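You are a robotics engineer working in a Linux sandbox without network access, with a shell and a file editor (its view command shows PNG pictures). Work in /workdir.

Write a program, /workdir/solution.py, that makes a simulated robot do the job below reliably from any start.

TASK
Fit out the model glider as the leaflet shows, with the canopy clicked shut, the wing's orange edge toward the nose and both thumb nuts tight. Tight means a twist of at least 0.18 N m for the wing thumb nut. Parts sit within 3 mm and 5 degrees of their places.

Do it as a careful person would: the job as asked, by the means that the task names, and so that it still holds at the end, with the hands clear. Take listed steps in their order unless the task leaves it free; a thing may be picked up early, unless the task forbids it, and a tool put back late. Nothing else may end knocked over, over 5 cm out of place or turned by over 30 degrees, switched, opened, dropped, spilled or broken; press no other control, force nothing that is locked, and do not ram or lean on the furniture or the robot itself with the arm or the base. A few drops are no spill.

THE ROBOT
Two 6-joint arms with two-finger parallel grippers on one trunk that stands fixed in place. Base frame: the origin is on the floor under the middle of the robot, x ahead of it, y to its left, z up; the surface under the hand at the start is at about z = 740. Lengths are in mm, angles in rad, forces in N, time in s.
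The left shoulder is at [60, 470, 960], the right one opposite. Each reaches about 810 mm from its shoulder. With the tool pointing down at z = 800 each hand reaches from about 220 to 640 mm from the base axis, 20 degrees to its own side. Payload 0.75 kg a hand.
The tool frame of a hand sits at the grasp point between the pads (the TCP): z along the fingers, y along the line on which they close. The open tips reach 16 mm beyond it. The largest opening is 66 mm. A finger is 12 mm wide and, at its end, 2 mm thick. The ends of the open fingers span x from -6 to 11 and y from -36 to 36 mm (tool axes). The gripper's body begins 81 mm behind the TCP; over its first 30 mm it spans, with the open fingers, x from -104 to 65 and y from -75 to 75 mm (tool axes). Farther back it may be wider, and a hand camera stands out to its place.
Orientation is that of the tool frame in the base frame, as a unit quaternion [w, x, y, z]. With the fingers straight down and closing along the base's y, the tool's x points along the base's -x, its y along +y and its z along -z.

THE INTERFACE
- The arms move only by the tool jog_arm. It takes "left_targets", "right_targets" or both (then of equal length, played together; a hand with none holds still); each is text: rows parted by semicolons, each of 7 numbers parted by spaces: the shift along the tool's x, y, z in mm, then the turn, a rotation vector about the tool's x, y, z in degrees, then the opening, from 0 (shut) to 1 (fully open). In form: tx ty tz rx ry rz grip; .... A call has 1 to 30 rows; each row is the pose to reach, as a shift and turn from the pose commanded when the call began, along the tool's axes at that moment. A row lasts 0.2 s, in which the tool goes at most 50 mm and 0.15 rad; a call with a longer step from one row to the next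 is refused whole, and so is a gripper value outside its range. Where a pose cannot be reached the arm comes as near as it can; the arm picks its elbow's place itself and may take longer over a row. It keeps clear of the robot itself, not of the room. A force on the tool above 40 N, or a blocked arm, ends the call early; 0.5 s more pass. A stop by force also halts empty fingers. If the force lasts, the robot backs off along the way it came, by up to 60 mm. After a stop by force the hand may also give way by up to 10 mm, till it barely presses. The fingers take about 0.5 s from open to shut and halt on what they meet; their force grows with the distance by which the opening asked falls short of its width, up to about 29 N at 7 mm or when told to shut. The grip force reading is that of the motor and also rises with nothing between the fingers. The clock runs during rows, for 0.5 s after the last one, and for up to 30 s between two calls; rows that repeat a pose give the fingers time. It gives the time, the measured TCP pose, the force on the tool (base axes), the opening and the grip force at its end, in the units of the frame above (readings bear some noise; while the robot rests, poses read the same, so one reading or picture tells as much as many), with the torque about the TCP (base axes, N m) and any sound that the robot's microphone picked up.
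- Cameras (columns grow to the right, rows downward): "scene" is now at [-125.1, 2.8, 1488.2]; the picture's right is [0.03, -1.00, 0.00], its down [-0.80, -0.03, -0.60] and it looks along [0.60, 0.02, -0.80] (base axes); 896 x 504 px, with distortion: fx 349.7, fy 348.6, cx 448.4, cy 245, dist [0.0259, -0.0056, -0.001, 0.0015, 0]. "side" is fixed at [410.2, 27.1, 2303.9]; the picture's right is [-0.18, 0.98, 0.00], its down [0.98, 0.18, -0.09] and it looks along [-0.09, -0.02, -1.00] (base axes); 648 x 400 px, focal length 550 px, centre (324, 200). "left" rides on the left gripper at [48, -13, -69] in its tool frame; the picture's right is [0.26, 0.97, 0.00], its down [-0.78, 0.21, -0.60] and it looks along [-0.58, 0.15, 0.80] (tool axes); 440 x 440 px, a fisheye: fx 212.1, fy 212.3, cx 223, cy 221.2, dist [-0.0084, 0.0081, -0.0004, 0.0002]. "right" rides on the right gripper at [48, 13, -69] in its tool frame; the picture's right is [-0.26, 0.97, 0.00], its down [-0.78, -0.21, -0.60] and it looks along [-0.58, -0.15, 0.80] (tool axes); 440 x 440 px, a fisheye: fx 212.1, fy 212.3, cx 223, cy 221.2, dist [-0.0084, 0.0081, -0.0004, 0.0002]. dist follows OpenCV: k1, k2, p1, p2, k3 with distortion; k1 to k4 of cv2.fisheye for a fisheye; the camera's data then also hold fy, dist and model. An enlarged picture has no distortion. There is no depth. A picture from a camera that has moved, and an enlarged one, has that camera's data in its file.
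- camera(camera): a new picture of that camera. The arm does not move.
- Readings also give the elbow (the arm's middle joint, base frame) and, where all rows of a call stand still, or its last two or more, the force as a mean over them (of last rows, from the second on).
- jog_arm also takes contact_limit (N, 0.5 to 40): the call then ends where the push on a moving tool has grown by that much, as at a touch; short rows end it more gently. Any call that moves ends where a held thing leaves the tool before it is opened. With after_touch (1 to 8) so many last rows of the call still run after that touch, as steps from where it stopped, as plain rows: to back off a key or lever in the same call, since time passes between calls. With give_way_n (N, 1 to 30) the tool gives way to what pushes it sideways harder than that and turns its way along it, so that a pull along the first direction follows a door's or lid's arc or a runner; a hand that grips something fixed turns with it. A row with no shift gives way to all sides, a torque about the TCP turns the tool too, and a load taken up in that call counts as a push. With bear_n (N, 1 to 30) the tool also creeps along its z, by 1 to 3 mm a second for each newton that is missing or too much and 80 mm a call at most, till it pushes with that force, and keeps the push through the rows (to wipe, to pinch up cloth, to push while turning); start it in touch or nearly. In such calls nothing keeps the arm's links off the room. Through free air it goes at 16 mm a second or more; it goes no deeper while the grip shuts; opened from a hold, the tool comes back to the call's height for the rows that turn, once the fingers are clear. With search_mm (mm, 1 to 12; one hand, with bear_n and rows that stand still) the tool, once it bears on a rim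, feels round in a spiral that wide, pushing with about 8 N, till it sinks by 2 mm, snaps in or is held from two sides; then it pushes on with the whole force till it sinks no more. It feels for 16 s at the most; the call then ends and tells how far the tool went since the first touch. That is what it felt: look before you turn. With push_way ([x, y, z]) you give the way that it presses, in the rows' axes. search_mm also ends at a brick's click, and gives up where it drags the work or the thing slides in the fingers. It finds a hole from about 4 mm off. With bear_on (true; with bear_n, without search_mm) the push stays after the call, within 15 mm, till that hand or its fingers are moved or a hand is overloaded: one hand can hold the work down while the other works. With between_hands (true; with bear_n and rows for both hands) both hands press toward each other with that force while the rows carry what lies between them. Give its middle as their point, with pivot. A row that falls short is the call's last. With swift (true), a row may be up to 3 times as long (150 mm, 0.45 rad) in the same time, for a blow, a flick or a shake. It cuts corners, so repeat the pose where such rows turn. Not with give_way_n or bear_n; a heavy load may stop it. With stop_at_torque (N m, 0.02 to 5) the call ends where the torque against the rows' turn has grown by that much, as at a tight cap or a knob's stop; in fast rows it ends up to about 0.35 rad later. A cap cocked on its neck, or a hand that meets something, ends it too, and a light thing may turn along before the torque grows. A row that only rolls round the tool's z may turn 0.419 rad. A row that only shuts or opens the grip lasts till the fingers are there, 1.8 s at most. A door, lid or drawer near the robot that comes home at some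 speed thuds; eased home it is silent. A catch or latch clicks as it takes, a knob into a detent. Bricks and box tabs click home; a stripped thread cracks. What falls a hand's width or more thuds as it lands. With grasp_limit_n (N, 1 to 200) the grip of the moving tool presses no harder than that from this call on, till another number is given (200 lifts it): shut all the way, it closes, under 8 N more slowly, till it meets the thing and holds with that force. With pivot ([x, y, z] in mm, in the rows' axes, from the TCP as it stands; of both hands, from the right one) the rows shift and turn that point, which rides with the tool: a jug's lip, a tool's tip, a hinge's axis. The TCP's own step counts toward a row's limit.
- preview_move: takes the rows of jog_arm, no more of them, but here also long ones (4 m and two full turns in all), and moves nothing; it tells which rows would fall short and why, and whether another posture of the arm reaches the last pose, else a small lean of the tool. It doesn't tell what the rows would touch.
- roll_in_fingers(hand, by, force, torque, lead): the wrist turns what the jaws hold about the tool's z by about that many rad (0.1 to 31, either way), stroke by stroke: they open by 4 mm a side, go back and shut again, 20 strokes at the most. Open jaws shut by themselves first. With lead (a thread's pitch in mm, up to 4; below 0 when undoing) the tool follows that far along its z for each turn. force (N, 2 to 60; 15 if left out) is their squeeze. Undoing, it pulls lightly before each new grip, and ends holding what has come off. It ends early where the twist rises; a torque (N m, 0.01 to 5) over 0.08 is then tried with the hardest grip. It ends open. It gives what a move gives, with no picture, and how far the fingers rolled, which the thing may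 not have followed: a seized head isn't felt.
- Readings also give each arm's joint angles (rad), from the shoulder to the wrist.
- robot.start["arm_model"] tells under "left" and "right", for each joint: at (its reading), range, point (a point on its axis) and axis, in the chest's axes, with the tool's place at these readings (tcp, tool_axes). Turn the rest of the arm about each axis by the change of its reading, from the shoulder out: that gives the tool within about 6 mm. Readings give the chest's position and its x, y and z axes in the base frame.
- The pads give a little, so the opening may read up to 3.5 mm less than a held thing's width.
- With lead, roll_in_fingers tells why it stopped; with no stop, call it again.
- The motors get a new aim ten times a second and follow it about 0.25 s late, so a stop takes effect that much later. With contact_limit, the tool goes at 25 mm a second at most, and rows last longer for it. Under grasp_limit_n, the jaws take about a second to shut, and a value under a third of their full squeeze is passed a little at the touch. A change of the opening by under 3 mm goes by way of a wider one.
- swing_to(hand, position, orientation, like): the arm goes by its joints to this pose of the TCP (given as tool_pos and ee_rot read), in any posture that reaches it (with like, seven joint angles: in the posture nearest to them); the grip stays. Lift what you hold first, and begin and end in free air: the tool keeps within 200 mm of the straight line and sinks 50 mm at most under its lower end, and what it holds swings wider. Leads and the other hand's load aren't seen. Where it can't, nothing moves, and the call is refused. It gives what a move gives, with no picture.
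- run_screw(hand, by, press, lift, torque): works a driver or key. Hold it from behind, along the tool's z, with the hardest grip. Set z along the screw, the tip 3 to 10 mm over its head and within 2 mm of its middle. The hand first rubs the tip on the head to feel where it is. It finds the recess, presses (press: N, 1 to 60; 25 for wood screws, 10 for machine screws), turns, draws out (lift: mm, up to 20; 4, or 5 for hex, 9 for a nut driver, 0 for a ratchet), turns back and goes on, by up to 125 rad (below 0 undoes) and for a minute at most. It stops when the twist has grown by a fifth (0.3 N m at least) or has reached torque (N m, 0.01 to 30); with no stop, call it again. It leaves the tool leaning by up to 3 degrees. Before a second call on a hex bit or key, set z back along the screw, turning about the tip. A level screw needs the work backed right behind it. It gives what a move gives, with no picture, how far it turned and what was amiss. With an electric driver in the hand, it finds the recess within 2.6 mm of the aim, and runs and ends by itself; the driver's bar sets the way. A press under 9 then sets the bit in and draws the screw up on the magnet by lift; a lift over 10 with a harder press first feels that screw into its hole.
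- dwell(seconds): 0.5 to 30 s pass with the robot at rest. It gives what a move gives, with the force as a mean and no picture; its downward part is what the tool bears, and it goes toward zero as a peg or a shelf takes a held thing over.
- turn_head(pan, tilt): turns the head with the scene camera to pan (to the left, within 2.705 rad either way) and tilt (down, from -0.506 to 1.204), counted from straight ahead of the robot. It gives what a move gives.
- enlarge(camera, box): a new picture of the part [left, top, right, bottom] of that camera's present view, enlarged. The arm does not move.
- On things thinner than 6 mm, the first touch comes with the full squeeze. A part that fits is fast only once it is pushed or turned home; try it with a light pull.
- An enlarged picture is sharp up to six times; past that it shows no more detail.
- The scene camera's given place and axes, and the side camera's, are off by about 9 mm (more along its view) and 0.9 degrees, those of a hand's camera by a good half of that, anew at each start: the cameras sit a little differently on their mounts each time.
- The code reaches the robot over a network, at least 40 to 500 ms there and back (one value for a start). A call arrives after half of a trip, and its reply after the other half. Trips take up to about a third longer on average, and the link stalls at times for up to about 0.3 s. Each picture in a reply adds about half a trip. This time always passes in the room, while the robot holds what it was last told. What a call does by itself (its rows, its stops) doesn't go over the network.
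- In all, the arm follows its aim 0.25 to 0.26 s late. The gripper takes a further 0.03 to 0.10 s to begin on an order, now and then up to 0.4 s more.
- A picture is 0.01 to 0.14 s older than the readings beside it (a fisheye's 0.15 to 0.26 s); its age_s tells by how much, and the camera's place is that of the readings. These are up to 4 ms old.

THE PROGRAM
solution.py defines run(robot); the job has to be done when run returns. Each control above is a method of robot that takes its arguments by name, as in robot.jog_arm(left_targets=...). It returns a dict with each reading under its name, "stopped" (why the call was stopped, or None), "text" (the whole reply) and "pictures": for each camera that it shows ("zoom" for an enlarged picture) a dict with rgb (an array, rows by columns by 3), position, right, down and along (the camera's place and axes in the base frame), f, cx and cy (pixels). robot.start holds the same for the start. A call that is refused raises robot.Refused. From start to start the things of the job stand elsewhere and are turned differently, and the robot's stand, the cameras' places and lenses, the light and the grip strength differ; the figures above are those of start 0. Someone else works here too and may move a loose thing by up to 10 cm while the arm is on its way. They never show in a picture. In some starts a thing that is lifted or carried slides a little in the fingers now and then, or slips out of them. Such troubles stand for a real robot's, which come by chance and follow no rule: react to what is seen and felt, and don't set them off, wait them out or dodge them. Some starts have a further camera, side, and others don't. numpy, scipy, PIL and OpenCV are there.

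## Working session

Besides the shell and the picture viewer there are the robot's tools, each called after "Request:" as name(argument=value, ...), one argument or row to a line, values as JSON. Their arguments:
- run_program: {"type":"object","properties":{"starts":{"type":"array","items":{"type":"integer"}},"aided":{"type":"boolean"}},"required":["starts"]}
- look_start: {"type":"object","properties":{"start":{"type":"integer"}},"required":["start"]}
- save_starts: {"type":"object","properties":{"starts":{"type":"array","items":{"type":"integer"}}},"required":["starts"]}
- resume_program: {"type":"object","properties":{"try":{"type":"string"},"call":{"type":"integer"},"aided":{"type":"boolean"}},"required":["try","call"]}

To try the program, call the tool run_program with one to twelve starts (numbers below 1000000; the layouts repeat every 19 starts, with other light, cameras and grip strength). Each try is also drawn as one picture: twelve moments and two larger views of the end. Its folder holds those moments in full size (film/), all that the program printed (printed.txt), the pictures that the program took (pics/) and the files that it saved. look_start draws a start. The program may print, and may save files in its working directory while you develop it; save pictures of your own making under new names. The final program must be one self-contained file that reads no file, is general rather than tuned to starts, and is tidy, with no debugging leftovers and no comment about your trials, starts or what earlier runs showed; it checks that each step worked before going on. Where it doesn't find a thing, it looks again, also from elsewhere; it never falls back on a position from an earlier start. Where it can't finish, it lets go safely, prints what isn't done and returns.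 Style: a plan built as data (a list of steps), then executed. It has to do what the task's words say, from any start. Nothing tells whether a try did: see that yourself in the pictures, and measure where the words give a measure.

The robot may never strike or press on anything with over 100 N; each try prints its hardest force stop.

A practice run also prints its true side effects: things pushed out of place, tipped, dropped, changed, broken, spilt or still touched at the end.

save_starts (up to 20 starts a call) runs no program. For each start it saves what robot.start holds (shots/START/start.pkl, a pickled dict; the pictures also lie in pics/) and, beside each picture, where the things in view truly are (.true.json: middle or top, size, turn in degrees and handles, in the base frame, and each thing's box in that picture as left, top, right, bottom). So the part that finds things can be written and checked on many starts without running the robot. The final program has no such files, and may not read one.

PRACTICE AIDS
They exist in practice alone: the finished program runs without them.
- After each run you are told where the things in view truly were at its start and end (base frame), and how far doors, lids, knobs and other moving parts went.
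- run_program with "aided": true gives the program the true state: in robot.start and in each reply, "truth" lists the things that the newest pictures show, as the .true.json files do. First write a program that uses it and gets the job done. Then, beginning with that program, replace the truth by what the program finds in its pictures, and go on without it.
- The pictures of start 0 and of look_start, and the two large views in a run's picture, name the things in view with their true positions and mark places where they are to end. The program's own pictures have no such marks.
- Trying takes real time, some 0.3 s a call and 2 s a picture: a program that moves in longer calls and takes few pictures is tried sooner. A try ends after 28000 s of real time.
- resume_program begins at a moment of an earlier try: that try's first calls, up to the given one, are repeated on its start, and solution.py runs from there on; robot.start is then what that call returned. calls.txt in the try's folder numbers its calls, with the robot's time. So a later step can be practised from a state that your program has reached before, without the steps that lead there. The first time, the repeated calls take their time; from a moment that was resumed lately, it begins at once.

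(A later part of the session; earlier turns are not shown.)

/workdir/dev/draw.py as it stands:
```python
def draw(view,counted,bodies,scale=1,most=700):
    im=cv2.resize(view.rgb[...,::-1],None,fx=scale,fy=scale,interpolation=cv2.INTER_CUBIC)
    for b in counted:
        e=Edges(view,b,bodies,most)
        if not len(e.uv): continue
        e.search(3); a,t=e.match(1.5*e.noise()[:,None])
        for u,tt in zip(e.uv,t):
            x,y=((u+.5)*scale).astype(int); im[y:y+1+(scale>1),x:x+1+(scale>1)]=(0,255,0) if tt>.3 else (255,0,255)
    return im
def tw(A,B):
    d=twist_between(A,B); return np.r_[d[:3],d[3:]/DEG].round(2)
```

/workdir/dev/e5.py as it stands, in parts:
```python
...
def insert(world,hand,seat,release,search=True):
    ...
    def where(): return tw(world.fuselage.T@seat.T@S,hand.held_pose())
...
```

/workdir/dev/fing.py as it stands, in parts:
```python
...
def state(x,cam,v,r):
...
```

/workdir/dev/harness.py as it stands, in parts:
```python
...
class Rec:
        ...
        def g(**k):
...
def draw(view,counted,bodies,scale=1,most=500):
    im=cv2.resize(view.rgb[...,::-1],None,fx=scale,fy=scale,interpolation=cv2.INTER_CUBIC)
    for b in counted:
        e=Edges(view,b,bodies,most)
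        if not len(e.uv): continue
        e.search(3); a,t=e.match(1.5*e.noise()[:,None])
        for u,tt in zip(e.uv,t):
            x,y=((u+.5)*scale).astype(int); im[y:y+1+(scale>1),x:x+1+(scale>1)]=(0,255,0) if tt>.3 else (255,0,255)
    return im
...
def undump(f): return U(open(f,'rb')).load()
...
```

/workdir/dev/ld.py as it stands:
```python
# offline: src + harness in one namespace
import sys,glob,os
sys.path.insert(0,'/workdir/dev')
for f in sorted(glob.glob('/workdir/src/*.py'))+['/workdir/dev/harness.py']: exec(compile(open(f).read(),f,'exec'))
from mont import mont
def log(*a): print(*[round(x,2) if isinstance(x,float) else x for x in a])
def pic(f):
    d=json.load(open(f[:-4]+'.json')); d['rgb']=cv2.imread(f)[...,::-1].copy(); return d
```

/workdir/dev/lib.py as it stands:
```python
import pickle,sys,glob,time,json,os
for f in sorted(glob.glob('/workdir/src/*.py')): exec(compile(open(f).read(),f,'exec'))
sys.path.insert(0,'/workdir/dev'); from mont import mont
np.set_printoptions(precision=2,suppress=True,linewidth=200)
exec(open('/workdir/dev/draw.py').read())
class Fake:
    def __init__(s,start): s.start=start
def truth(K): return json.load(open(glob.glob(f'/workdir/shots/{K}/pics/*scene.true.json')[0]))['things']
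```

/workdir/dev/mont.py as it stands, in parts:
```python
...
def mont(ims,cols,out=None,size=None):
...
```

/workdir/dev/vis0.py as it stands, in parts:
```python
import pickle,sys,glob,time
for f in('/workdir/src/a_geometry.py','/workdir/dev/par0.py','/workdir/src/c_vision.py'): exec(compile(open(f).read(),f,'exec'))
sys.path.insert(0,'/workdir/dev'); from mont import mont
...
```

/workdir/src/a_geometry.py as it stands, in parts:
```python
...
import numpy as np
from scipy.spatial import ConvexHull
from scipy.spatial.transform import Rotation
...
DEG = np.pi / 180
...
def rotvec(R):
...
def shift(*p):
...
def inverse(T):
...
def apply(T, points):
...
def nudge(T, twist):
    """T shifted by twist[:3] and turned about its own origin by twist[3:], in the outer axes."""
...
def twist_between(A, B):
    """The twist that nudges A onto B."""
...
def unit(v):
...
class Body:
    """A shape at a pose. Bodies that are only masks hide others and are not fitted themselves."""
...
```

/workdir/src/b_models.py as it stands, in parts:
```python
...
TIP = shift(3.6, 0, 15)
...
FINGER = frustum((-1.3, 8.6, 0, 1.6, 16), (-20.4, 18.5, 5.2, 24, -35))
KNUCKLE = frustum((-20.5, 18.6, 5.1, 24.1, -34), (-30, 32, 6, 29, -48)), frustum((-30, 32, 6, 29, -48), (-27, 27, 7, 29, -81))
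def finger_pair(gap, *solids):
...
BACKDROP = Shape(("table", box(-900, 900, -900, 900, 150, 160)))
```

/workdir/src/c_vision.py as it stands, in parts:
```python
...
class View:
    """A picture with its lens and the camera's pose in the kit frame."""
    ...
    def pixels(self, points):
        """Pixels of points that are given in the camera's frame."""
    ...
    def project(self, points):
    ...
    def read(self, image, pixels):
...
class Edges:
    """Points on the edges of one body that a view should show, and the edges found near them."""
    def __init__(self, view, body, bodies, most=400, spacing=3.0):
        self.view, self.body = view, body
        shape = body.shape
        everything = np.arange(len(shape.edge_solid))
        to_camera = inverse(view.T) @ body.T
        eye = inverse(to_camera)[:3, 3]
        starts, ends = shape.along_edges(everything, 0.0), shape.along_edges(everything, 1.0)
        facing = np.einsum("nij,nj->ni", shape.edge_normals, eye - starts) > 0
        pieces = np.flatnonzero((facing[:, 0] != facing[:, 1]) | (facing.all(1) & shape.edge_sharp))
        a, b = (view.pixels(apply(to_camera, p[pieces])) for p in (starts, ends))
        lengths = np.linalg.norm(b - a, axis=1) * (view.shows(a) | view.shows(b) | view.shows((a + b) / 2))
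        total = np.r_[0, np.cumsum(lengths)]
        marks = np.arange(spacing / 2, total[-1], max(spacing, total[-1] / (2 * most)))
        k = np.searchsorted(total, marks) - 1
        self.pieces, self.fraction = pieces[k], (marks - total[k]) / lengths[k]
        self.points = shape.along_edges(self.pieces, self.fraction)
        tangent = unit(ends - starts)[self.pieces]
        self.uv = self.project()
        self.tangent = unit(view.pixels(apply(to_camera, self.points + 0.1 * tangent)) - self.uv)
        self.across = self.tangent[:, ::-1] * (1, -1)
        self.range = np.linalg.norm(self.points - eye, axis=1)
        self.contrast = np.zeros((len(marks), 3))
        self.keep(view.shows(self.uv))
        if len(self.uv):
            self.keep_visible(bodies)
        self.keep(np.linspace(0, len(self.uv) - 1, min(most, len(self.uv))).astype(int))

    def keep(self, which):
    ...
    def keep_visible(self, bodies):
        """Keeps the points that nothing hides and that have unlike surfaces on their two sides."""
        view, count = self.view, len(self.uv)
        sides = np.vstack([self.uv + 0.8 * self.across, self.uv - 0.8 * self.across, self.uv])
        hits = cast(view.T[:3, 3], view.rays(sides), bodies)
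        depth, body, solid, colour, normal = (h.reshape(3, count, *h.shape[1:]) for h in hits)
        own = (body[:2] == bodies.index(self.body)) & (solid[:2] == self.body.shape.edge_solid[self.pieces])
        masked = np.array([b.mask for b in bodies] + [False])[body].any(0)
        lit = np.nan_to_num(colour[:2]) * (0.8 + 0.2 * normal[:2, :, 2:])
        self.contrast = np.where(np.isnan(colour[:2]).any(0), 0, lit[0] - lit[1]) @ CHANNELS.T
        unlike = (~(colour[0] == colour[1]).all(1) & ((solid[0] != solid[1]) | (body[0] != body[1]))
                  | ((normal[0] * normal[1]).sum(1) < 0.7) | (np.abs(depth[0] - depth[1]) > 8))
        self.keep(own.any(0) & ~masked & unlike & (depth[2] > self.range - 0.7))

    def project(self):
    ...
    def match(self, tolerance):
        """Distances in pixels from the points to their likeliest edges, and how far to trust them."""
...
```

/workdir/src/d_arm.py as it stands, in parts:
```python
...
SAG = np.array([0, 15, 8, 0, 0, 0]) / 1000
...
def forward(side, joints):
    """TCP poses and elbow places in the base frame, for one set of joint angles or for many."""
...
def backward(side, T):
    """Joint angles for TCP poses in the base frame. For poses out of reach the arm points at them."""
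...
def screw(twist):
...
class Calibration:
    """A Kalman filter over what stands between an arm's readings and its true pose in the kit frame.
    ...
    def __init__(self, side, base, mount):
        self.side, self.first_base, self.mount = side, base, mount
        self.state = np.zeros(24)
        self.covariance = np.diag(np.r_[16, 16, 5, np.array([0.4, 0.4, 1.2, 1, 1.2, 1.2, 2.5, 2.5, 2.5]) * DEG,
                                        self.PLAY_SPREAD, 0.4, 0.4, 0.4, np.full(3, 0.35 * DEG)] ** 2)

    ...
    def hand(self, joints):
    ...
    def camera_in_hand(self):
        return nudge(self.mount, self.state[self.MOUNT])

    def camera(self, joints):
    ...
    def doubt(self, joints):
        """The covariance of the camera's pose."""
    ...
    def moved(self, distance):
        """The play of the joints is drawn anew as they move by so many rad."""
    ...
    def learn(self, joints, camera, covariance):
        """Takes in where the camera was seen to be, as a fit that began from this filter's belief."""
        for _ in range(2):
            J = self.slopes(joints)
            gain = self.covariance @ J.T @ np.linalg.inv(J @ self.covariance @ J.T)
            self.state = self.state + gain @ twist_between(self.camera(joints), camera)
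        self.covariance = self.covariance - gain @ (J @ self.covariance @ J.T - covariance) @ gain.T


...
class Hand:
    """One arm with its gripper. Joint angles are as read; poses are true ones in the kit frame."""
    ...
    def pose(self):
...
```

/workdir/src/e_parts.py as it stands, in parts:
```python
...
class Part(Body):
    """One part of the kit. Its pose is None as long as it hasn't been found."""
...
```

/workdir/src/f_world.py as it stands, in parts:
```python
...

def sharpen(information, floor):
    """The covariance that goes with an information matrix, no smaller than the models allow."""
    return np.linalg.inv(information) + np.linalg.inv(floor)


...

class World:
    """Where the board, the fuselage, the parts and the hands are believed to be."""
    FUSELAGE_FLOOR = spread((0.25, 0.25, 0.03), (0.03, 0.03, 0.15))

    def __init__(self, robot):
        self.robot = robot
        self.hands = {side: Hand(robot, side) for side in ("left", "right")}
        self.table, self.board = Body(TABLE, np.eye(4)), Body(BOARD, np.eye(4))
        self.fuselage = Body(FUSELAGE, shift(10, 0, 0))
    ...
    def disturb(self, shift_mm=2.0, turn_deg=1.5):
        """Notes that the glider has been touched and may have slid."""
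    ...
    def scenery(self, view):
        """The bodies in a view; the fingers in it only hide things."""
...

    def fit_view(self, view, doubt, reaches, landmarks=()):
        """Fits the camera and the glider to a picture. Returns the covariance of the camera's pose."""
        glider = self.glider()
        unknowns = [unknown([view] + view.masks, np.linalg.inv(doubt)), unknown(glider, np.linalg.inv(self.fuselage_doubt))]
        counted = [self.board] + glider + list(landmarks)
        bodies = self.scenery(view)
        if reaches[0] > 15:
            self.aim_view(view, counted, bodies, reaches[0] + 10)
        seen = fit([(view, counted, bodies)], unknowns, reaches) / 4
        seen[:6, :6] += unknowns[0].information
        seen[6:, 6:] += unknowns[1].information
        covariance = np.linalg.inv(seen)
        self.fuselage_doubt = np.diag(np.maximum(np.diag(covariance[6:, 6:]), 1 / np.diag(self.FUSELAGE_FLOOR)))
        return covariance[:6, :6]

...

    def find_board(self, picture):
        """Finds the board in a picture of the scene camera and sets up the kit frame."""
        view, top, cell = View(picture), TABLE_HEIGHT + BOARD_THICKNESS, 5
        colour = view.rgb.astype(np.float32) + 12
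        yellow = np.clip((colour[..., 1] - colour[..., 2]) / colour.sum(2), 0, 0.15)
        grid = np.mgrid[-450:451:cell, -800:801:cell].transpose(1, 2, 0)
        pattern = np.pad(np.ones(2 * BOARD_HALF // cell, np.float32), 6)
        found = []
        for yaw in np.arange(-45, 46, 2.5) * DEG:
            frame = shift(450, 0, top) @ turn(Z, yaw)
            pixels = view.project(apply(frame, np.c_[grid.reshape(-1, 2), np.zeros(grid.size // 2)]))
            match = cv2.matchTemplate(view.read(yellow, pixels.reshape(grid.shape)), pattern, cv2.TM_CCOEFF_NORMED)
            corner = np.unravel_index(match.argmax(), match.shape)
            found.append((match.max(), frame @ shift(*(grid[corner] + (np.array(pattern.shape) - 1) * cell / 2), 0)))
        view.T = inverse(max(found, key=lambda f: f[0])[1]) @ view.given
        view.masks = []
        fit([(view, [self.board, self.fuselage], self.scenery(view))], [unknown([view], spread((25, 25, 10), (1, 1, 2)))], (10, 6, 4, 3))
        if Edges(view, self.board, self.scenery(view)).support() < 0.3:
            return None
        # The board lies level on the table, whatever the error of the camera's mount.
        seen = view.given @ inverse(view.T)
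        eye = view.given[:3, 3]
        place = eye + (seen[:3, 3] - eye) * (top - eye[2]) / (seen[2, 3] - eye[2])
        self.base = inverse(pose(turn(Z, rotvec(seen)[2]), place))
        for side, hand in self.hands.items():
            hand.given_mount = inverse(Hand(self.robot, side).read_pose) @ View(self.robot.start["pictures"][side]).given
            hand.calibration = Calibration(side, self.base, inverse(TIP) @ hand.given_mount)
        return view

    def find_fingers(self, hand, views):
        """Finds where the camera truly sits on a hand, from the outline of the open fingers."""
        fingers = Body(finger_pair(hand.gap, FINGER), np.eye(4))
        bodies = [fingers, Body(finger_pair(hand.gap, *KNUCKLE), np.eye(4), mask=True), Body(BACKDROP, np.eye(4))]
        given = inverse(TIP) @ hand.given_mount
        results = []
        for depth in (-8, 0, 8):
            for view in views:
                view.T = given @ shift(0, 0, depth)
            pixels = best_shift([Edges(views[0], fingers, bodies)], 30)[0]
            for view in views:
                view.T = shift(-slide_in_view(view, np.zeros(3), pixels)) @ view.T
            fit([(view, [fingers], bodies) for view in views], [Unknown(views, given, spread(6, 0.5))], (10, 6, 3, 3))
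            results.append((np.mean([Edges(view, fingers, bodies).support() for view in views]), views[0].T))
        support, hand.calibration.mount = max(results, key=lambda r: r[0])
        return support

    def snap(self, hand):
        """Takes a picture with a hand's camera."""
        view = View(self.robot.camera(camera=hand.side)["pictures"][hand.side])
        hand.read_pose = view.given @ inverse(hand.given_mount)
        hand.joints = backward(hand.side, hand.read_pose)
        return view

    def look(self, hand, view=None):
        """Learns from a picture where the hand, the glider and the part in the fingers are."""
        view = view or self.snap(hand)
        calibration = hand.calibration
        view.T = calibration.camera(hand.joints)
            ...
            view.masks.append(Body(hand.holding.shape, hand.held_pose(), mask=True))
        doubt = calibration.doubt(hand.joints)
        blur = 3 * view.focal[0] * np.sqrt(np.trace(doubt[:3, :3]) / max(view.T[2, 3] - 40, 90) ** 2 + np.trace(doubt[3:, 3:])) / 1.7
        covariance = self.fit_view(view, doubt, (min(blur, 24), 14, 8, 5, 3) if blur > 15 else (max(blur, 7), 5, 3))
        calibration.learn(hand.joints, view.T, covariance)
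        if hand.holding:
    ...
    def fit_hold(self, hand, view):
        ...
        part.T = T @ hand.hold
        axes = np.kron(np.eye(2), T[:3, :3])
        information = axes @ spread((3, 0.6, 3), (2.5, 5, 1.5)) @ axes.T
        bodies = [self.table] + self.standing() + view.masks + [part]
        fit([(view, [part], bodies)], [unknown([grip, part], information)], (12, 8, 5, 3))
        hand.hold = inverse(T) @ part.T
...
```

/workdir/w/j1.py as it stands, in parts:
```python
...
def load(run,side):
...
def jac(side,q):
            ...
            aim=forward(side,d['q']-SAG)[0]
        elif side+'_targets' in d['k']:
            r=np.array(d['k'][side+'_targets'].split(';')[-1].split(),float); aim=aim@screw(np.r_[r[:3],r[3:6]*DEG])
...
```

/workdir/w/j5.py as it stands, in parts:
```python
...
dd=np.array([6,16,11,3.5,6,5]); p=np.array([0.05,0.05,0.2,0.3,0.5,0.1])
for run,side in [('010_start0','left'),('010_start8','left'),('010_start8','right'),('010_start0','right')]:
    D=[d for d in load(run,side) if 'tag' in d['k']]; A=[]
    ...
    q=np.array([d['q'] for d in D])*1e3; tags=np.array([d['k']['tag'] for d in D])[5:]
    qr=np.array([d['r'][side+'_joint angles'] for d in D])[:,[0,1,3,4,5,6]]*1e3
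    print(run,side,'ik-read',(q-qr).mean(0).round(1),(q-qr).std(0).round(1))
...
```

View /workdir/w/m.png

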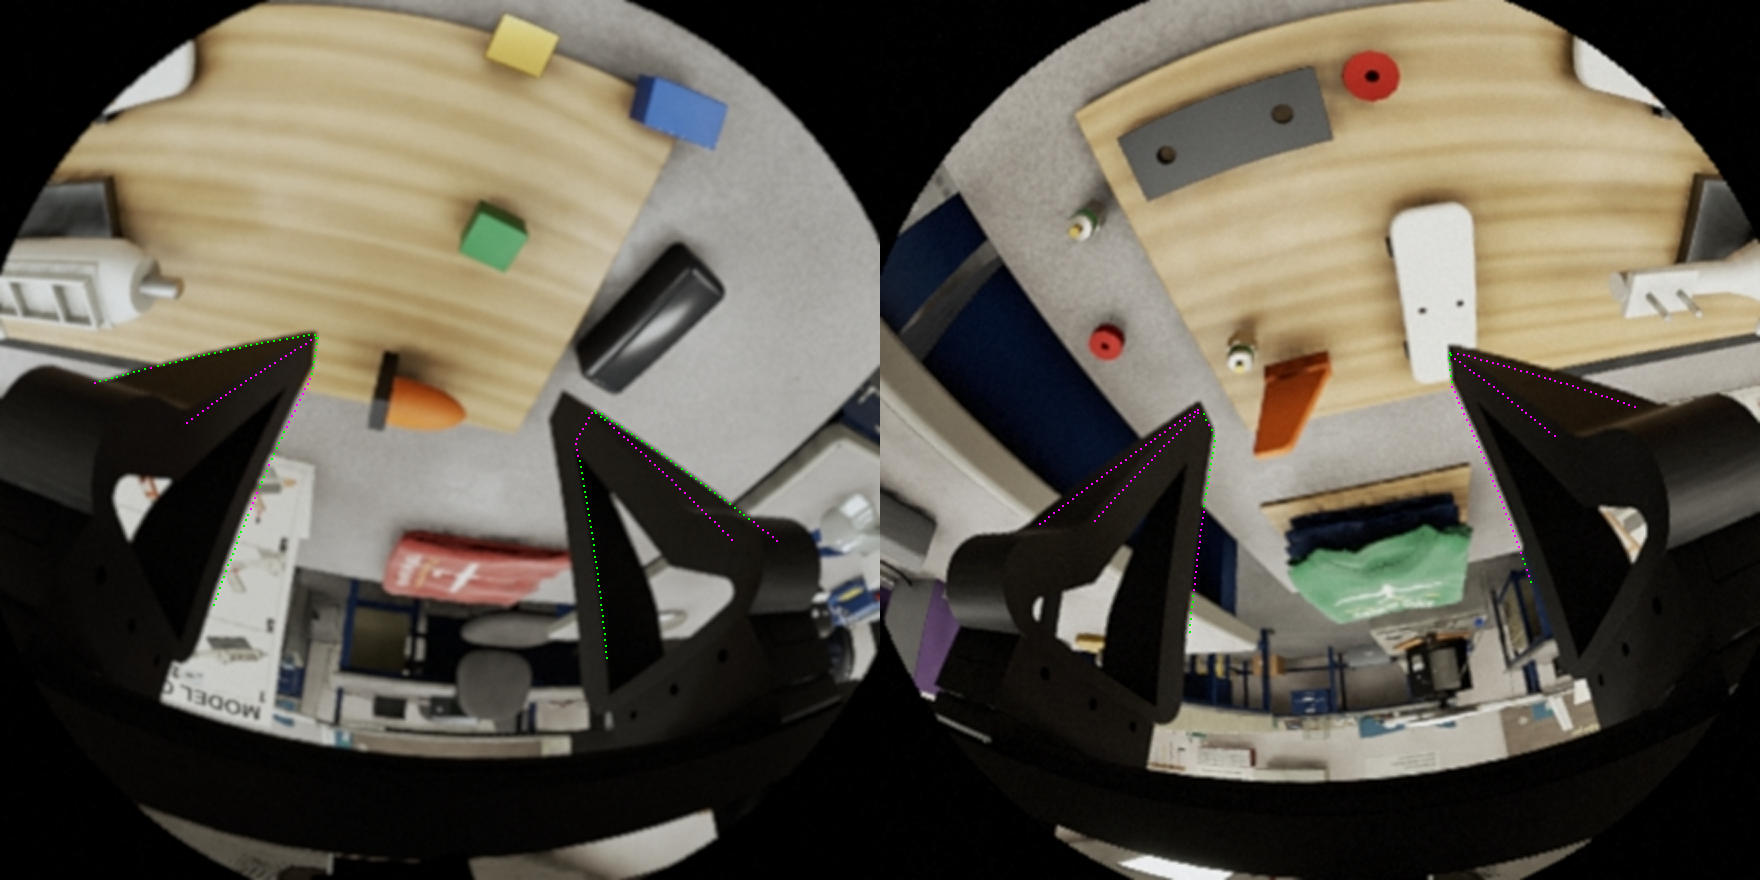

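```bash
cd /workdir; cp -r src w/src_old; python3 - <<'EOF'
s=open('src/c_vision.py').read()
a=s.index('        self.keep(own.any(0) & ~masked')
s=s[:a]+'''        dark = (colour[:2].max(2) < 60).all(0)
        self.keep(own.any(0) & ~masked & ~dark & unlike & (depth[2] > self.range - 0.7))

    def search(self, reach):
        """Finds up to four steps in the picture across each point, within reach pixels."""
        offsets = np.arange(-reach - 1.0, reach + 1.1, 0.5)
        line = self.uv[:, None] + self.across[:, None] * offsets[:, None]
        profile = sum(self.view.read(self.view.signal, line + s * self.tangent[:, None]) for s in (-1.3, 0, 1.3)) / 3
        slope = profile[:, 2:] - profile[:, :-2]
        size = np.linalg.norm(slope, axis=2)
        expected = np.linalg.norm(self.contrast, axis=1, keepdims=True)
        agreement = np.einsum("nkc,nc->nk", unit(slope), unit(self.contrast))
        merit = np.where(expected > 45, np.clip(0.4 + agreement, 0, 1), 0.8) * size
        left, mid, right = size[:, :-2], size[:, 1:-1], size[:, 2:]
        merit = np.where((mid >= left) & (mid > right), merit[:, 1:-1], 0)
        place = offsets[2:-2] + 0.25 * np.clip((right - left) / np.maximum(2 * mid - left - right, 1e-6), -1, 1)
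        best = np.argsort(-merit, axis=1)[:, :4]
        merit = np.take_along_axis(merit, best, 1)
        strength = merit ** 2 / (merit ** 2 + np.maximum(5, 0.08 * expected) ** 2) * (merit / (merit[:, :1] + 1e-6)) ** 0.25
        return np.take_along_axis(place, best, 1), np.where(merit > 2.5, strength, 0) * np.where(expected > 45, 1, 0.7)

    def slopes(self, unknowns):
        """How the points move across their edges, in pixels, with the twist of each unknown."""
        points = apply(self.body.T, self.points)
        moves = np.stack([((self.view.project(points + 0.05 * axis) - self.uv) * self.across).sum(1) for axis in (X, Y, Z)], 1) / 0.05
        return np.hstack([((self.body in u.things) - (self.view in u.things))
                          * np.c_[moves, np.cross(points - u.things[0].T[:3, 3], moves)] for u in unknowns])

    def noise(self):
        return np.hypot(0.8, 0.35 * self.view.focal[0] / self.range)

    def matches(self):
        """For each point, how well it lies on an edge of the picture."""
        if not len(self.uv):
            return np.zeros(0)
        found, strength = self.search(3)
        return (strength / (1 + (found / (1.5 * self.noise()[:, None])) ** 2) ** 2).max(1)

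    def support(self):
        return float(self.matches().sum() / max(len(self.uv), 12))


Unknown = namedtuple("Unknown", "things prior information")


def spread(shift_mm, turn_deg, axes=np.eye(3)):
    """The information matrix of a pose that is known to about so many mm and degrees along given axes."""
    both = np.kron(np.eye(2), axes[:3, :3])
    return both @ np.diag(np.r_[np.broadcast_to(shift_mm, 3), np.broadcast_to(turn_deg, 3) * DEG] ** -2.0) @ both.T


def unknown(things, information):
    """Views or bodies that move as one, expected where the first of them is now."""
    return Unknown(things, things[0].T.copy(), information)


class Matching:
    """The task of laying edge points on the edges found near them, linear in the twists of the unknowns.

    Priors have long tails, so that a clear picture can overrule them.
    """
    OVERLAP = 4.0

    def __init__(self, edges, unknowns, reach):
        self.reach = reach
        self.found, self.strength = (np.vstack(a).astype(np.float32) for a in zip(*(e.search(reach) for e in edges)))
        self.slopes = np.vstack([e.slopes(unknowns) for e in edges])
        self.noise = np.concatenate([e.noise() for e in edges]).astype(np.float32)
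        self.home = np.concatenate([twist_between(u.things[0].T, u.prior) for u in unknowns])
        self.information = block_diag(*[u.information for u in unknowns])

    def nearest(self, steps, tolerance, some=slice(None)):
        """For each step and point: the distance to the likeliest edge, its closeness, and its worth."""
        apart = self.found[some] - (steps @ self.slopes[some].T).astype(np.float32)[..., None]
        closeness = 1 / (1 + (apart / np.maximum(tolerance, self.noise[some])[:, None]) ** 2)
        worth = self.strength[some] * closeness
        best = worth.argmax(2)[..., None]
        return [np.take_along_axis(a, best, 2)[..., 0] for a in (apart, closeness, worth)]

    def surprise(self, steps):
        away = steps - self.home
        return (away @ self.information * away).reshape(len(steps), -1, 6).sum(2)

    def score(self, steps, tolerance, some=slice(None)):
        worth = self.nearest(steps, tolerance, some)[2].mean(1) * len(self.noise) / (2 * self.OVERLAP)
        return worth - 5 * np.log1p(self.surprise(steps) / 4).sum(1)

    def starts(self, count):
        """The best of many random steps that keep the points within reach."""
        random = np.random.default_rng(0)
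        within = self.slopes.T @ self.slopes / len(self.slopes) / (0.6 * self.reach) ** 2
        steps = np.vstack([random.standard_normal((400, len(within))) @ np.linalg.cholesky(np.linalg.inv(self.information / wide + within)).T
                           for wide in (1, 3, 9)])
        some = slice(None, None, len(self.noise) // 200 + 1)
        return steps[np.argsort(-self.score(steps, self.reach / 5, some))[:count]]

    def solve(self, tries):
        """The best twists of the unknowns, and the information that the edges give about them."""
        steps = np.zeros((1, len(self.home)))
        if tries:
            steps = np.vstack([steps, self.starts(tries)])
        for tolerance in np.geomspace(max(self.reach / 4, 1.5), self.reach / 12, 7).astype(np.float32):
            apart, closeness, worth = self.nearest(steps, tolerance)
            weighted = self.slopes.T * (worth * closeness / np.maximum(tolerance, self.noise) ** 2 / self.OVERLAP)[:, None]
            seen = weighted @ self.slopes
            prior = self.information * np.repeat(np.minimum(1, 10 / (4 + self.surprise(steps))), 6, 1)[..., None]
            steps = steps + np.linalg.solve(seen + prior, weighted @ apart[..., None] + prior @ (self.home - steps)[..., None])[..., 0]
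        best = self.score(steps, tolerance).argmax()
        return steps[best], seen[best]


def fit(sights, unknowns, reaches=(10, 5, 3)):
    """Moves the unknowns till the bodies' edges lie on those in the pictures.

    A sight is a view, the bodies whose edges count in it, and all bodies that may hide them.
    Returns the information that the pictures gave about the unknowns.
    """
    seen = np.zeros((6 * len(unknowns),) * 2)
    for reach in reaches:
        edges = [Edges(view, body, bodies) for view, counted, bodies in sights for body in counted]
        edges = [e for e in edges if len(e.uv)]
        if not edges:
            break
        step, seen = Matching(edges, unknowns, reach).solve(16 if reach > 4 else 0)
        for u, twist in zip(unknowns, step.reshape(-1, 6)):
            pivot = shift(u.things[0].T[:3, 3])
            motion = nudge(pivot, twist) @ inverse(pivot)
            for thing in u.things:
                thing.T = motion @ thing.T
    return seen
'''
s=s.replace('''        self.uv = self.project()
''','''        self.uv = view.pixels(apply(to_camera, self.points))
''')
open('src/c_vision.py','w').write(s)
s=open('src/a_geometry.py').read()
s=s.replace('from scipy.spatial import ConvexHull','from scipy.linalg import block_diag\nfrom scipy.spatial import ConvexHull')
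open('src/a_geometry.py','w').write(s)
for f in('dev/harness.py','dev/draw.py'):
    s=open(f).read(); s=s.replace("e.search(3); a,t=e.match(1.5*e.noise()[:,None])","t=e.matches()"); open(f,'w').write(s)
EOF
cat > w/f2.py <<'EOF'
exec(open('/workdir/dev/ld.py').read())
class Fake:
    def __init__(s,start): s.start=start
ims=[];R=[];t0=time.time()
for K in range(19):
    st=pickle.load(open(f'shots/{K}/start.pkl','rb'))
    for side in('left','right'):
        h=Hand(Fake(st),side); v=View(st['pictures'][side]); given=inverse(TIP)@inverse(h.read_pose)@v.given; v.T=given
        fingers=Body(finger_pair(h.gap,FINGER),np.eye(4)); bodies=[fingers, Body(finger_pair(h.gap, *KNUCKLE), np.eye(4), mask=True), Body(BACKDROP, np.eye(4))]
        fit([(v,[fingers],bodies)],[unknown([v],spread((4,4,8),0.4,given))],(35,20,8,3))
        D=inverse(given)@v.T; R.append(np.r_[D[:3,3],rotvec(D)/DEG,Edges(v,fingers,bodies).support()]); print(K,side[0],R[-1].round(1),end=' | ')
        ims.append(draw(v,[fingers],bodies,1)[130:350,30:410])
    print()
R=np.array(R); print(R.mean(0),R.std(0),time.time()-t0)
mont(ims,5,'w/m.png')
EOF
python3 w/f2.py | sed -E "s/ +/ /g; s/\[ /[/g; s/\. / /g"
```

```text
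0 l [-0.9 -0.1 -2.2 0.2 0.1 -0.3 0.9] | 0 r [1.2 -0.5 11.1 0.3 -0 -0.3 0.9] | 
1 l [2.6 2.7 -1 0.3 0.1 -0.1 0.9] | 1 r [3.4 3.3 -6.6 0.1 -0.1 0.1 0.9] | 
2 l [0.6 1.9 -0.1 0 0.1 0.1 0.9] | 2 r [-0.5 -4.8 8.4 0.3 -0.1 0.4 0.9] | 
3 l [-4.7 2.5 -5.4 0.2 -0 -0 0.9] | 3 r [2.3 -1.3 10.6 -0.2 0.2 -0.2 0.8] | 
4 l [-1.7 6.2 -4.3 -0.1 0 0.6 0.9] | 4 r [-3.7 -2.4 -3.6 -0 -0.2 -0 0.9] | 
5 l [0.5 -0.7 -4.2 0.1 0 0.1 0.9] | 5 r [-1 -0.2 5.3 0.2 -0.2 0.5 0.9] | 
6 l [0.4 -2 9.9 0.1 0 -0 1 ] | 6 r [-8.4 -3.4 6.2 -0.1 -0.1 -0.4 0.9] | 
7 l [1.3 -3.5 -6.3 0.2 0 0.1 0.9] | 7 r [-0.6 2.6 5.2 0 -0.1 0.2 0.9] | 
8 l [1.6 3.7 -12.3 0 0.2 0.1 0.9] | 8 r [-0.6 -2.2 -12.3 -0 0 -0.4 0.9] | 
9 l [-3.5 -0 4.9 0.3 0 0.3 0.9] | 9 r [0.4 -6.2 -3.6 0.2 0 0.1 0.9] | 
10 l [2.5 -2.4 -1.8 0.2 0.1 0.1 1 ] | 10 r [-0.4 4.6 -3.9 0 0.1 0 0.8] | 
11 l [0.4 0.4 -15.6 0 0.1 0.1 0.9] | 11 r [-4.2 1.6 -7.6 0.2 -0.1 0 0.9] | 
12 l [-5.8 -7 5.8 0.3 0 0.1 0.9] | 12 r [2.3 -6.4 -1.3 0.2 -0 -0.3 0.9] | 
13 l [0.4 5.9 -7.2 0 0 0.1 0.9] | 13 r [1.8 -3.6 -0.6 0 -0 -0.3 0.8] | 
14 l [-2 1.1 0.2 0 -0 0.5 0.9] | 14 r [0.6 0.3 10.6 0 -0.1 0 0.9] | 
15 l [2.6 -0.2 5.9 -0 0 0.1 1 ] | 15 r [3.5 1 4.6 0.2 0.1 -0 0.9] | 
16 l [-1.8 -4 -9 0.3 -0 -0 1 ] | 16 r [-3.5 0 -6.5 -0 -0.2 0.2 0.9] | 
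17 l [-3.5 0 -13.7 0.3 0 0.2 0.9] | 17 r [0.5 -1.2 7.3 0.1 0 0 0.9] | 
18 l [-2.4 -1.1 3.5 0.1 0.1 0.5 0.9] | 18 r [-0.8 2.3 -1.4 0 -0.1 0.2 0.8] | 
[-0.56 -0.35 -0.83 0.1 -0 0.07 0.9 ] [2.65 3.15 7.13 0.12 0.09 0.25 0.04] 4.449402332305908
```

```bash
cd /workdir; python3 - <<'EOF'
s=open('src/d_arm.py').read()
s=s.replace("return nudge(self.mount, self.state[self.MOUNT])","return screw(self.state[self.MOUNT]) @ self.mount")
s=s.replace("0.4, 0.4, 0.4, np.full(3, 0.35 * DEG)","0.3, 0.3, 0.4, np.full(3, 0.35 * DEG)")
a=s.index('        for _ in range(2):\n            J = self.slopes'); 
s=s[:a]+'''        change = twist_between(self.camera(joints), camera)
        self.covariance = self.covariance * max(1, (4 + change @ np.linalg.solve(self.doubt(joints), change)) / 10)
'''+s[a:]
open('src/d_arm.py','w').write(s)
s=open('src/f_world.py').read()
a=s.index('def sharpen'); b=s.index('class World')
s=s[:a]+s[b:]
a=s.index('    def fit_view'); b=s.index('    def find_board')
s=s[:a]+'''    def fit_view(self, view, doubt):
        """Fits the camera and the glider to a picture. Returns the covariance of the camera's pose."""
        glider = self.glider()
        unknowns = [unknown([view] + view.masks, np.linalg.inv(doubt)), unknown(glider, np.linalg.inv(self.fuselage_doubt))]
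        near = max(view.T[2, 3] - 50, 90)
        blur = view.focal[0] * np.sqrt(np.trace(doubt[:3, :3] + self.fuselage_doubt[:3, :3]) / near ** 2 + np.trace(doubt[3:, 3:]))
        reaches = (45, 25, 12, 5, 3) if blur > 12 else (22, 8, 3) if blur > 5 else (12, 5, 3)
        seen = fit([(view, [self.board] + glider, self.scenery(view))], unknowns, reaches)
        covariance = np.linalg.inv(seen + block_diag(*[u.information for u in unknowns]))
        self.fuselage_doubt = np.diag(np.maximum(np.diag(covariance[6:, 6:]), 1 / np.diag(self.FUSELAGE_FLOOR)))
        return covariance[:6, :6]

'''+s[b:]
a=s.index('        given = inverse(TIP) @ hand.given_mount\n'); b=s.index('    def snap')
s=s[:a]+'''        given = inverse(TIP) @ hand.given_mount
        for view in views:
            view.T = given
        fit([(view, [fingers], bodies) for view in views], [unknown(views, spread((4, 4, 8), 0.4, given))], (35, 20, 8, 3))
        hand.calibration.mount = views[0].T
        return max(Edges(view, fingers, bodies).support() for view in views)

'''+s[b:]
a=s.index('        doubt = calibration.doubt(hand.joints)'); b=s.index('        calibration.learn')
s=s[:a]+'''        covariance = self.fit_view(view, calibration.doubt(hand.joints))
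'''+s[b:]
s=s.replace('''        axes = np.kron(np.eye(2), T[:3, :3])
        information = axes @ spread((3, 0.6, 3), (2.5, 5, 1.5)) @ axes.T
''','''        information = spread((1.5, 0.5, 1.5), (1, 1.5, 0.7), T)
''').replace("[unknown([grip, part], information)], (12, 8, 5, 3))","[unknown([grip, part], information)], (16, 6, 3))")
open('src/f_world.py','w').write(s)
EOF
cat > dev/replay.py <<'EOF'
exec(open('/workdir/dev/ld.py').read())
run=sys.argv[1]; upto=int(sys.argv[2]); os.makedirs('/tmp/rp',exist_ok=True)
files=sorted(glob.glob(f'/workdir/runs/{run}/ck/look*.pkl')); os.chdir('/tmp/rp')
class Fake:
    def __init__(s,start): s.start=start
K=int(run.split('start')[-1])
st=dict(pickle.load(open(f'/workdir/shots/{K%19}/start.pkl','rb')))
w0,_,_=undump(files[0]); world=w0
for side,h in world.hands.items():
    vs=[v for _,s,v in map(undump,files[:5]) if s==side]; h.calibration=Calibration(side,world.base,None); print(world.find_fingers(h,vs))
world.fuselage.T=shift(10,0,0); world.fuselage_doubt=np.linalg.inv(spread((8, 8, 0.05), (0.05, 0.05, 3)))
class ROB: n=0;t=0
for f in files:
    ROB.n=int(f[-8:-4])
    if ROB.n>upto: break
    w,side,v=undump(f); h=world.hands[side]; g=w.hands[side]
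    h.calibration.moved(np.abs(g.joints-h.joints)); h.joints,h.gap=g.joints,g.gap
    if len(world.parts)!=len(w.parts): world.parts=[Part(p.name,p.T) for p in w.parts]
    for p,o in zip(world.parts,w.parts):
        if o.seat and not p.seat: p.seat=o.seat; p.T=world.fuselage.T@inverse(w.fuselage.T)@o.T; world.disturb()
        if o is g.holding and h.holding is not p: h.holding,h.hold=p,g.hold
    if not g.holding: h.holding=None
    else: world.disturb(.7,.4)
    print(ROB.n,end=' '); t=time.time(); world.look(h,v)
EOF
python3 dev/replay.py 009_start8 200 | sed -E "s/ +/ /g; s/\[ /[/g; s/\. / /g;s/([0-9]\.[0-9])[0-9]/\1/g; s/-?0\.0/0/g"
```

```text
0.934139471137608
0.924829004751226
0 look r d [2.1 4.7 -0.6 1.1 0.2 1.4 ] fus [-1.5 0.8 0.3] sup 0.5
2 look l d [-1.5 -1.5 0.6 -3.5 2.2 0.7] fus [-1.2 -0.5 0.1] sup 0.4
5 look l d [-5.2 0 -0.8 0.5 0 -0.1] fus [-1.2 -0.4 0.1 ] sup 0.4
7 look r d [1.2 -2 0.6 0.3 0.5 -0.4 ] fus [-1.0 -0.1 0.1] sup 0.5
10 look r d [0.9 -0.5 1.1 0.3 0 -0.1] fus [-1 0 0.1] sup 0.6
13 look l d [1.8 -0.8 -0.2 -0.1 -0.1 0] fus [-1 0 0.1] sup 0
21 look l d [0.7 0.9 0 0 0 0.1] fus [-1.1 -0.5 0] sup 0.4 hold [0.1 0.6 0 0.5 0 -0.1] 0.4
26 look l d [0 0.2 -0.2 0 0 0] fus [-1.0 -0.9 0] sup 0.4 hold [0.1 0.5 0.2 0.9 0 0] 0.4
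32 look l d [0 -0.1 -0.2 0 0 0] fus [-1.0 -0.7 0.1] sup 0.4 hold [0 -0.1 0.1 -0.1 0 0] 0.4
38 look l d [0.1 -0.1 0.2 0 0 0] fus [-1.3 -0.7 0.3 ] sup 0.4
40 look l d [0.4 0.5 -0.1 0.1 0 0] fus [-1.2 -0.7 0.2] sup 0
48 look l d [0 -0.9 -0.2 -0.1 0.1 0.1 ] fus [-1.3 0.1 0.2] sup 0.4 hold [-0.1 -0.3 1.8 0.5 0 -0.3] 0.6
53 look l d [-0.5 0 -0.7 0 0.1 0] fus [-1.6 0.6 0.2] sup 0.4 hold [-0.1 0 -0.1 0.2 0.1 -0.3] 0.6
59 look l d [0.7 -0.2 0.6 0 -0.1 0] fus [-1.4 0.9 0.2] sup 0.3 hold [0.1 -0.2 0.4 0 0.1 -0.1] 0.5
65 look l d [0 0 0.1 0 0 0] fus [-1.4 0.4 0] sup 0.4
67 look l d [0.5 0.9 -0.4 0 0 -0.1] fus [-1.6 0.4 0.1] sup 0.3
75 look l d [-0.5 -0.7 0.1 0 0 -0 ] fus [-1.5 0.9 0.1] sup 0.5 hold [-0.1 0 0.2 0 0 0] 0.2
80 look l d [0 0 0.1 0 0 0] fus [-1.5 0.8 0.2] sup 0.5 hold [-0.1 0 0.1 0 0 0] 0.1
86 look l d [0 -0.1 0.1 0 0 0] fus [-1.3 0.9 0.1] sup 0.4 hold [0 0 0.1 0 0 0] 0.1
91 look l d [0 0 0 -0 0 0] fus [-1.6 0.6 0.2] sup 0.3
93 look l d [-0.4 -0.3 -0.2 0 0 -0 ] fus [-1.6 0.6 0.2] sup 0
99 look l d [0.2 0 0.2 0 0 0] fus [-1.3 0.5 0] sup 0.5 hold [-0.2 0.1 -0.1 0 -0.1 -0.2] 0
104 look l d [0.1 0.1 -0.1 0 0 0] fus [-1.3 0.6 0] sup 0.5 hold [-0.2 0 -0.1 0.1 -0.1 -0.2] 0.1
110 look l d [-0.1 0 -0.1 0 0 -0 ] fus [-1.1 0.6 0] sup 0.4 hold [0 0 0 0 0 -0.1] 0.1
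112 look l d [-0.1 0 0 0 0 0] fus [-0.9 0.8 0.6] sup 0.3 hold [0.5 -0.8 0.5 0 0.3 0] 0.2
119 look l d [0.1 0 0 -0 0 0] fus [-0.8 0.7 1.3] sup 0.4
132 look l d [-0.7 -0.1 0.3 0 0 0] fus [-0.2 0.8 1.1] sup 0.3
135 look l d [0.5 0 0 -0 0 0] fus [-0.3 0.9 1.2] sup 0.4
137 look l d [0.4 -0.9 -0.1 -0.1 0 0] fus [-0.3 0.9 1.2] sup 0
148 look l d [-0.1 0.3 0 0 0 0] fus [-0.2 0.4 1.0] sup 0.5 hold [0 -0.9 0 -0.5 0 0] 0.2
153 look l d [0 -0 0 0 0 0] fus [-0.1 0.2 1.1] sup 0.5 hold [0 0 0.3 -0.4 0 0] 0.2
159 look l d [0 0 0 0 0 0] fus [-0.4 0.4 1.0] sup 0.4 hold [0 0 0.1 -0.2 0 0] 0.2
161 look l d [0 0 0.1 0 0 0] fus [-0.3 0.5 0.9] sup 0 hold [0 0 0.1 0 -0 0] 0.2
171 look l d [0 -0 0 0 0 0] fus [-0.1 0.7 2.3] sup 0.2
```

```bash
cd /tmp/rp/ck; python3 - <<'EOF'
import cv2,sys; sys.path.insert(0,'/workdir/dev'); from mont import mont
mont([cv2.imread(f'look{n:04d}.jpg')[:700,60:820] for n in (26,53,91,153)],2,'/workdir/w/m.png')
EOF
```

```text
(no output)
```

View /workdir/w/m.png

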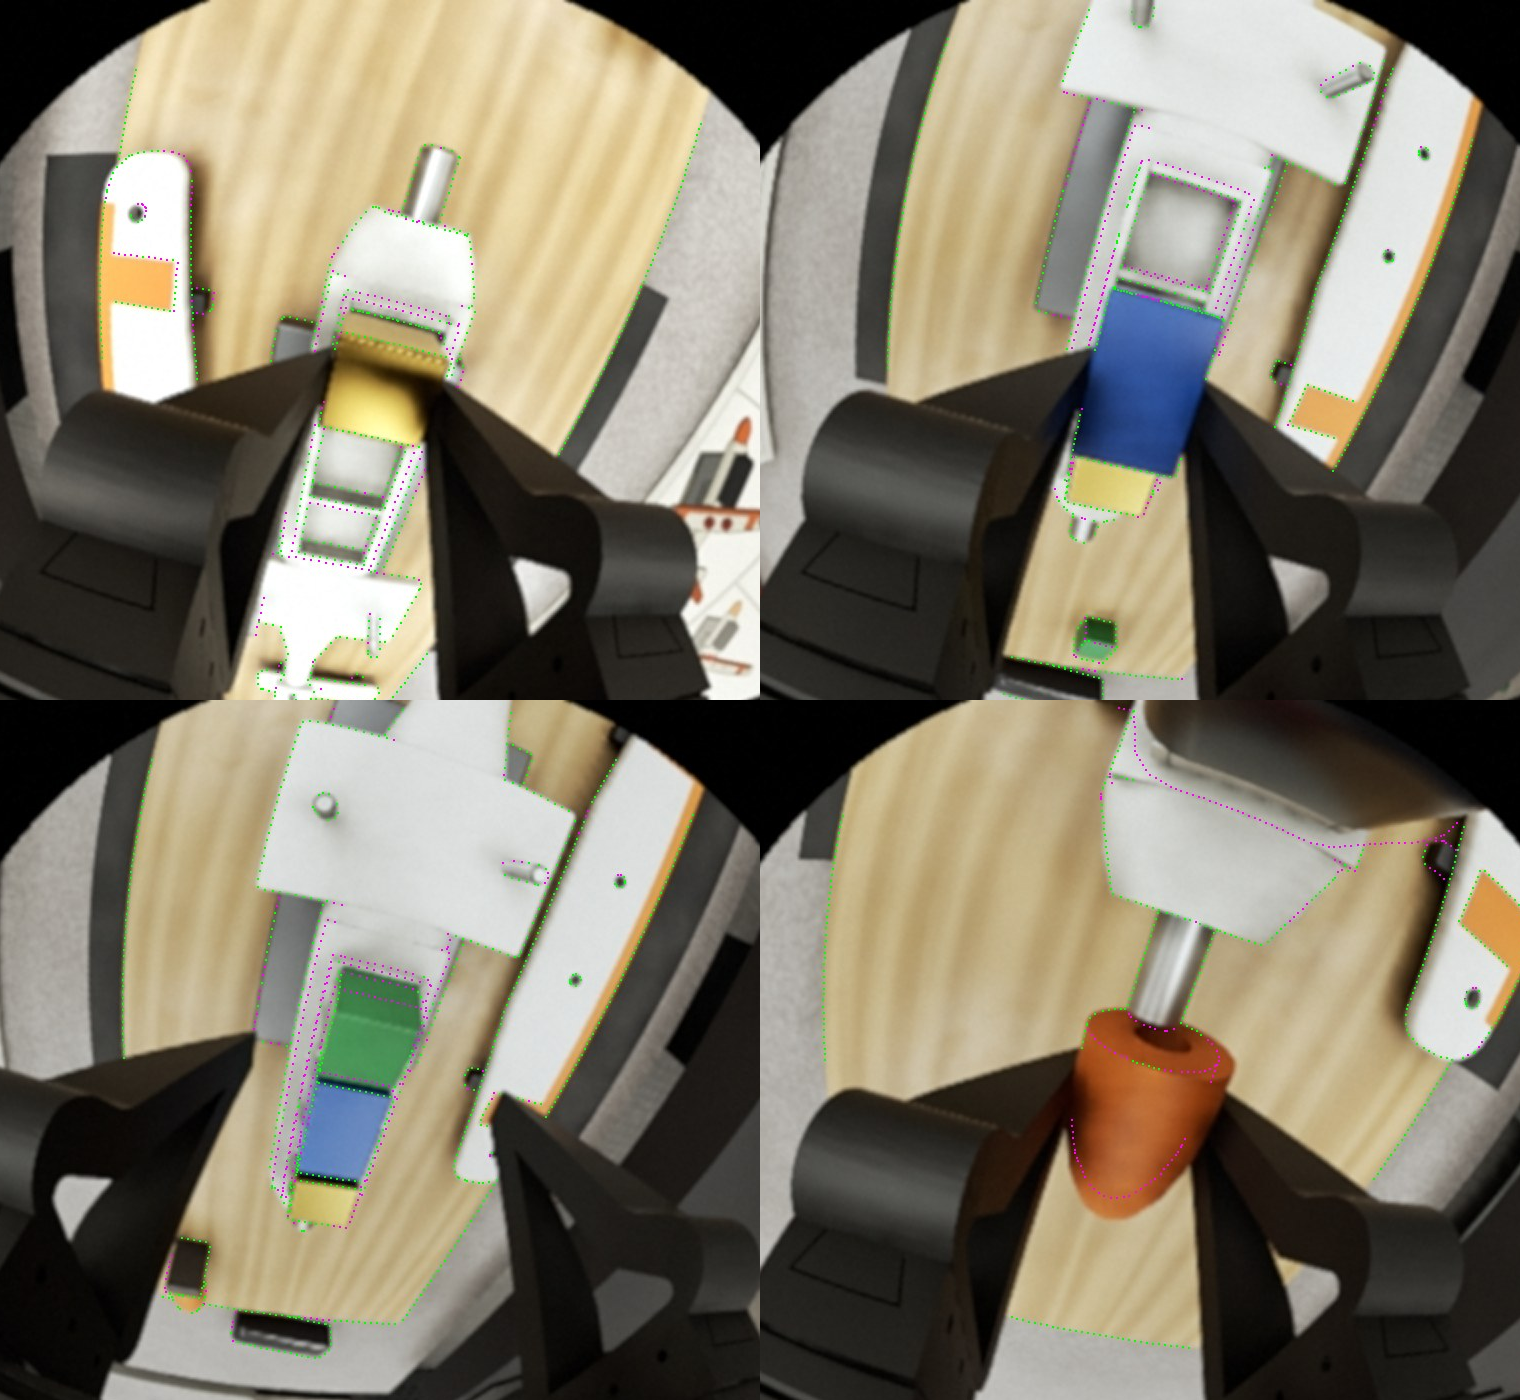

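```bash
cd /workdir; cat > w/j6.py <<'EOF'
import sys; sys.path.insert(0,'/workdir/w')
from j1 import *
from scipy.optimize import least_squares
S=[]
for run,side in [('010_start0','left'),('010_start8','left'),('010_start8','right'),('010_start0','right')]:
    D=[d for d in load(run,side) if 'tag' in d['k']]; aim=forward(side,D[0]['q']-SAG)[0]; A=[]
    for d in D:
        r=np.array(d['k'][side+'_targets'].split(';')[-1].split(),float); aim=aim@screw(np.r_[r[:3],r[3:6]*DEG]); A.append(aim)
    qr=np.array([d['r'][side+'_joint angles'] for d in D])[:,[0,1,3,4,5,6]]; q=(np.array([d['q'] for d in D])+qr)/2
    S.append((backward(side,np.array(A))-q,np.array([jac(side,x) for x in q]),np.array([d['W'] for d in D])))
def res(K,w):
    out=[]
    for e,J,W in S:
        A=np.swapaxes(J*np.r_[1,1,1,w,w,w][:,None],1,2)
        F=-(np.linalg.pinv(A)@(K*(e-e.mean(0)))[...,None])[:,:3,0]; r=F-W[:,:3]; out.append(r-r.mean(0))
    return np.concatenate(out)
for w in(0,1):
    r=least_squares(lambda K:res(K,w).ravel(),[70,300,150,20,25,10.]); print(w,r.x.round(0),res(r.x,w).std(0))
EOF
python3 w/j6.py
```

```text
0 [ 84. 135. 502.  44. 468.  10.] [2.64 2.88 1.91]
1 [  48.  113.  125.    6. -228.   19.] [2.55 2.84 1.75]
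```

```bash
cd /workdir; cat > w/c1.py <<'EOF'
exec(open('/workdir/dev/ld.py').read())
ims=[]
for K in range(19):
    for cam in('left','right'):
        f=glob.glob(f'shots/{K}/pics/*{cam}.png')[0]; im=cv2.imread(f); th=json.load(open(f[:-4]+'.true.json'))['things']
        for t in th:
            if t['name'] in('nose ballast','wingtip sensor') and 'box' in t:
                l,tp,r,b=t['box']; x,y=int((l+r)/2),int((tp+b)/2)
                if 16<x<424 and 16<y<424: ims.append((t['name'],cv2.resize(im[y-16:y+16,x-16:x+16],None,fx=3,fy=3,interpolation=cv2.INTER_CUBIC)))
print(th[0]); ims.sort(key=lambda a:a[0]); mont([i for _,i in ims],14,'w/m.png')
EOF
python3 w/c1.py
```

```text
{'name': 'glider fuselage', 'centre': [355.0, -87.0, 801.0], 'size': [376.0, 92.0, 99.0], 'yaw': -90.0, 'tilt': 0, 'foot_top_z': [752.0, 851.0], 'box': [273, 42, 444, 150]}
```

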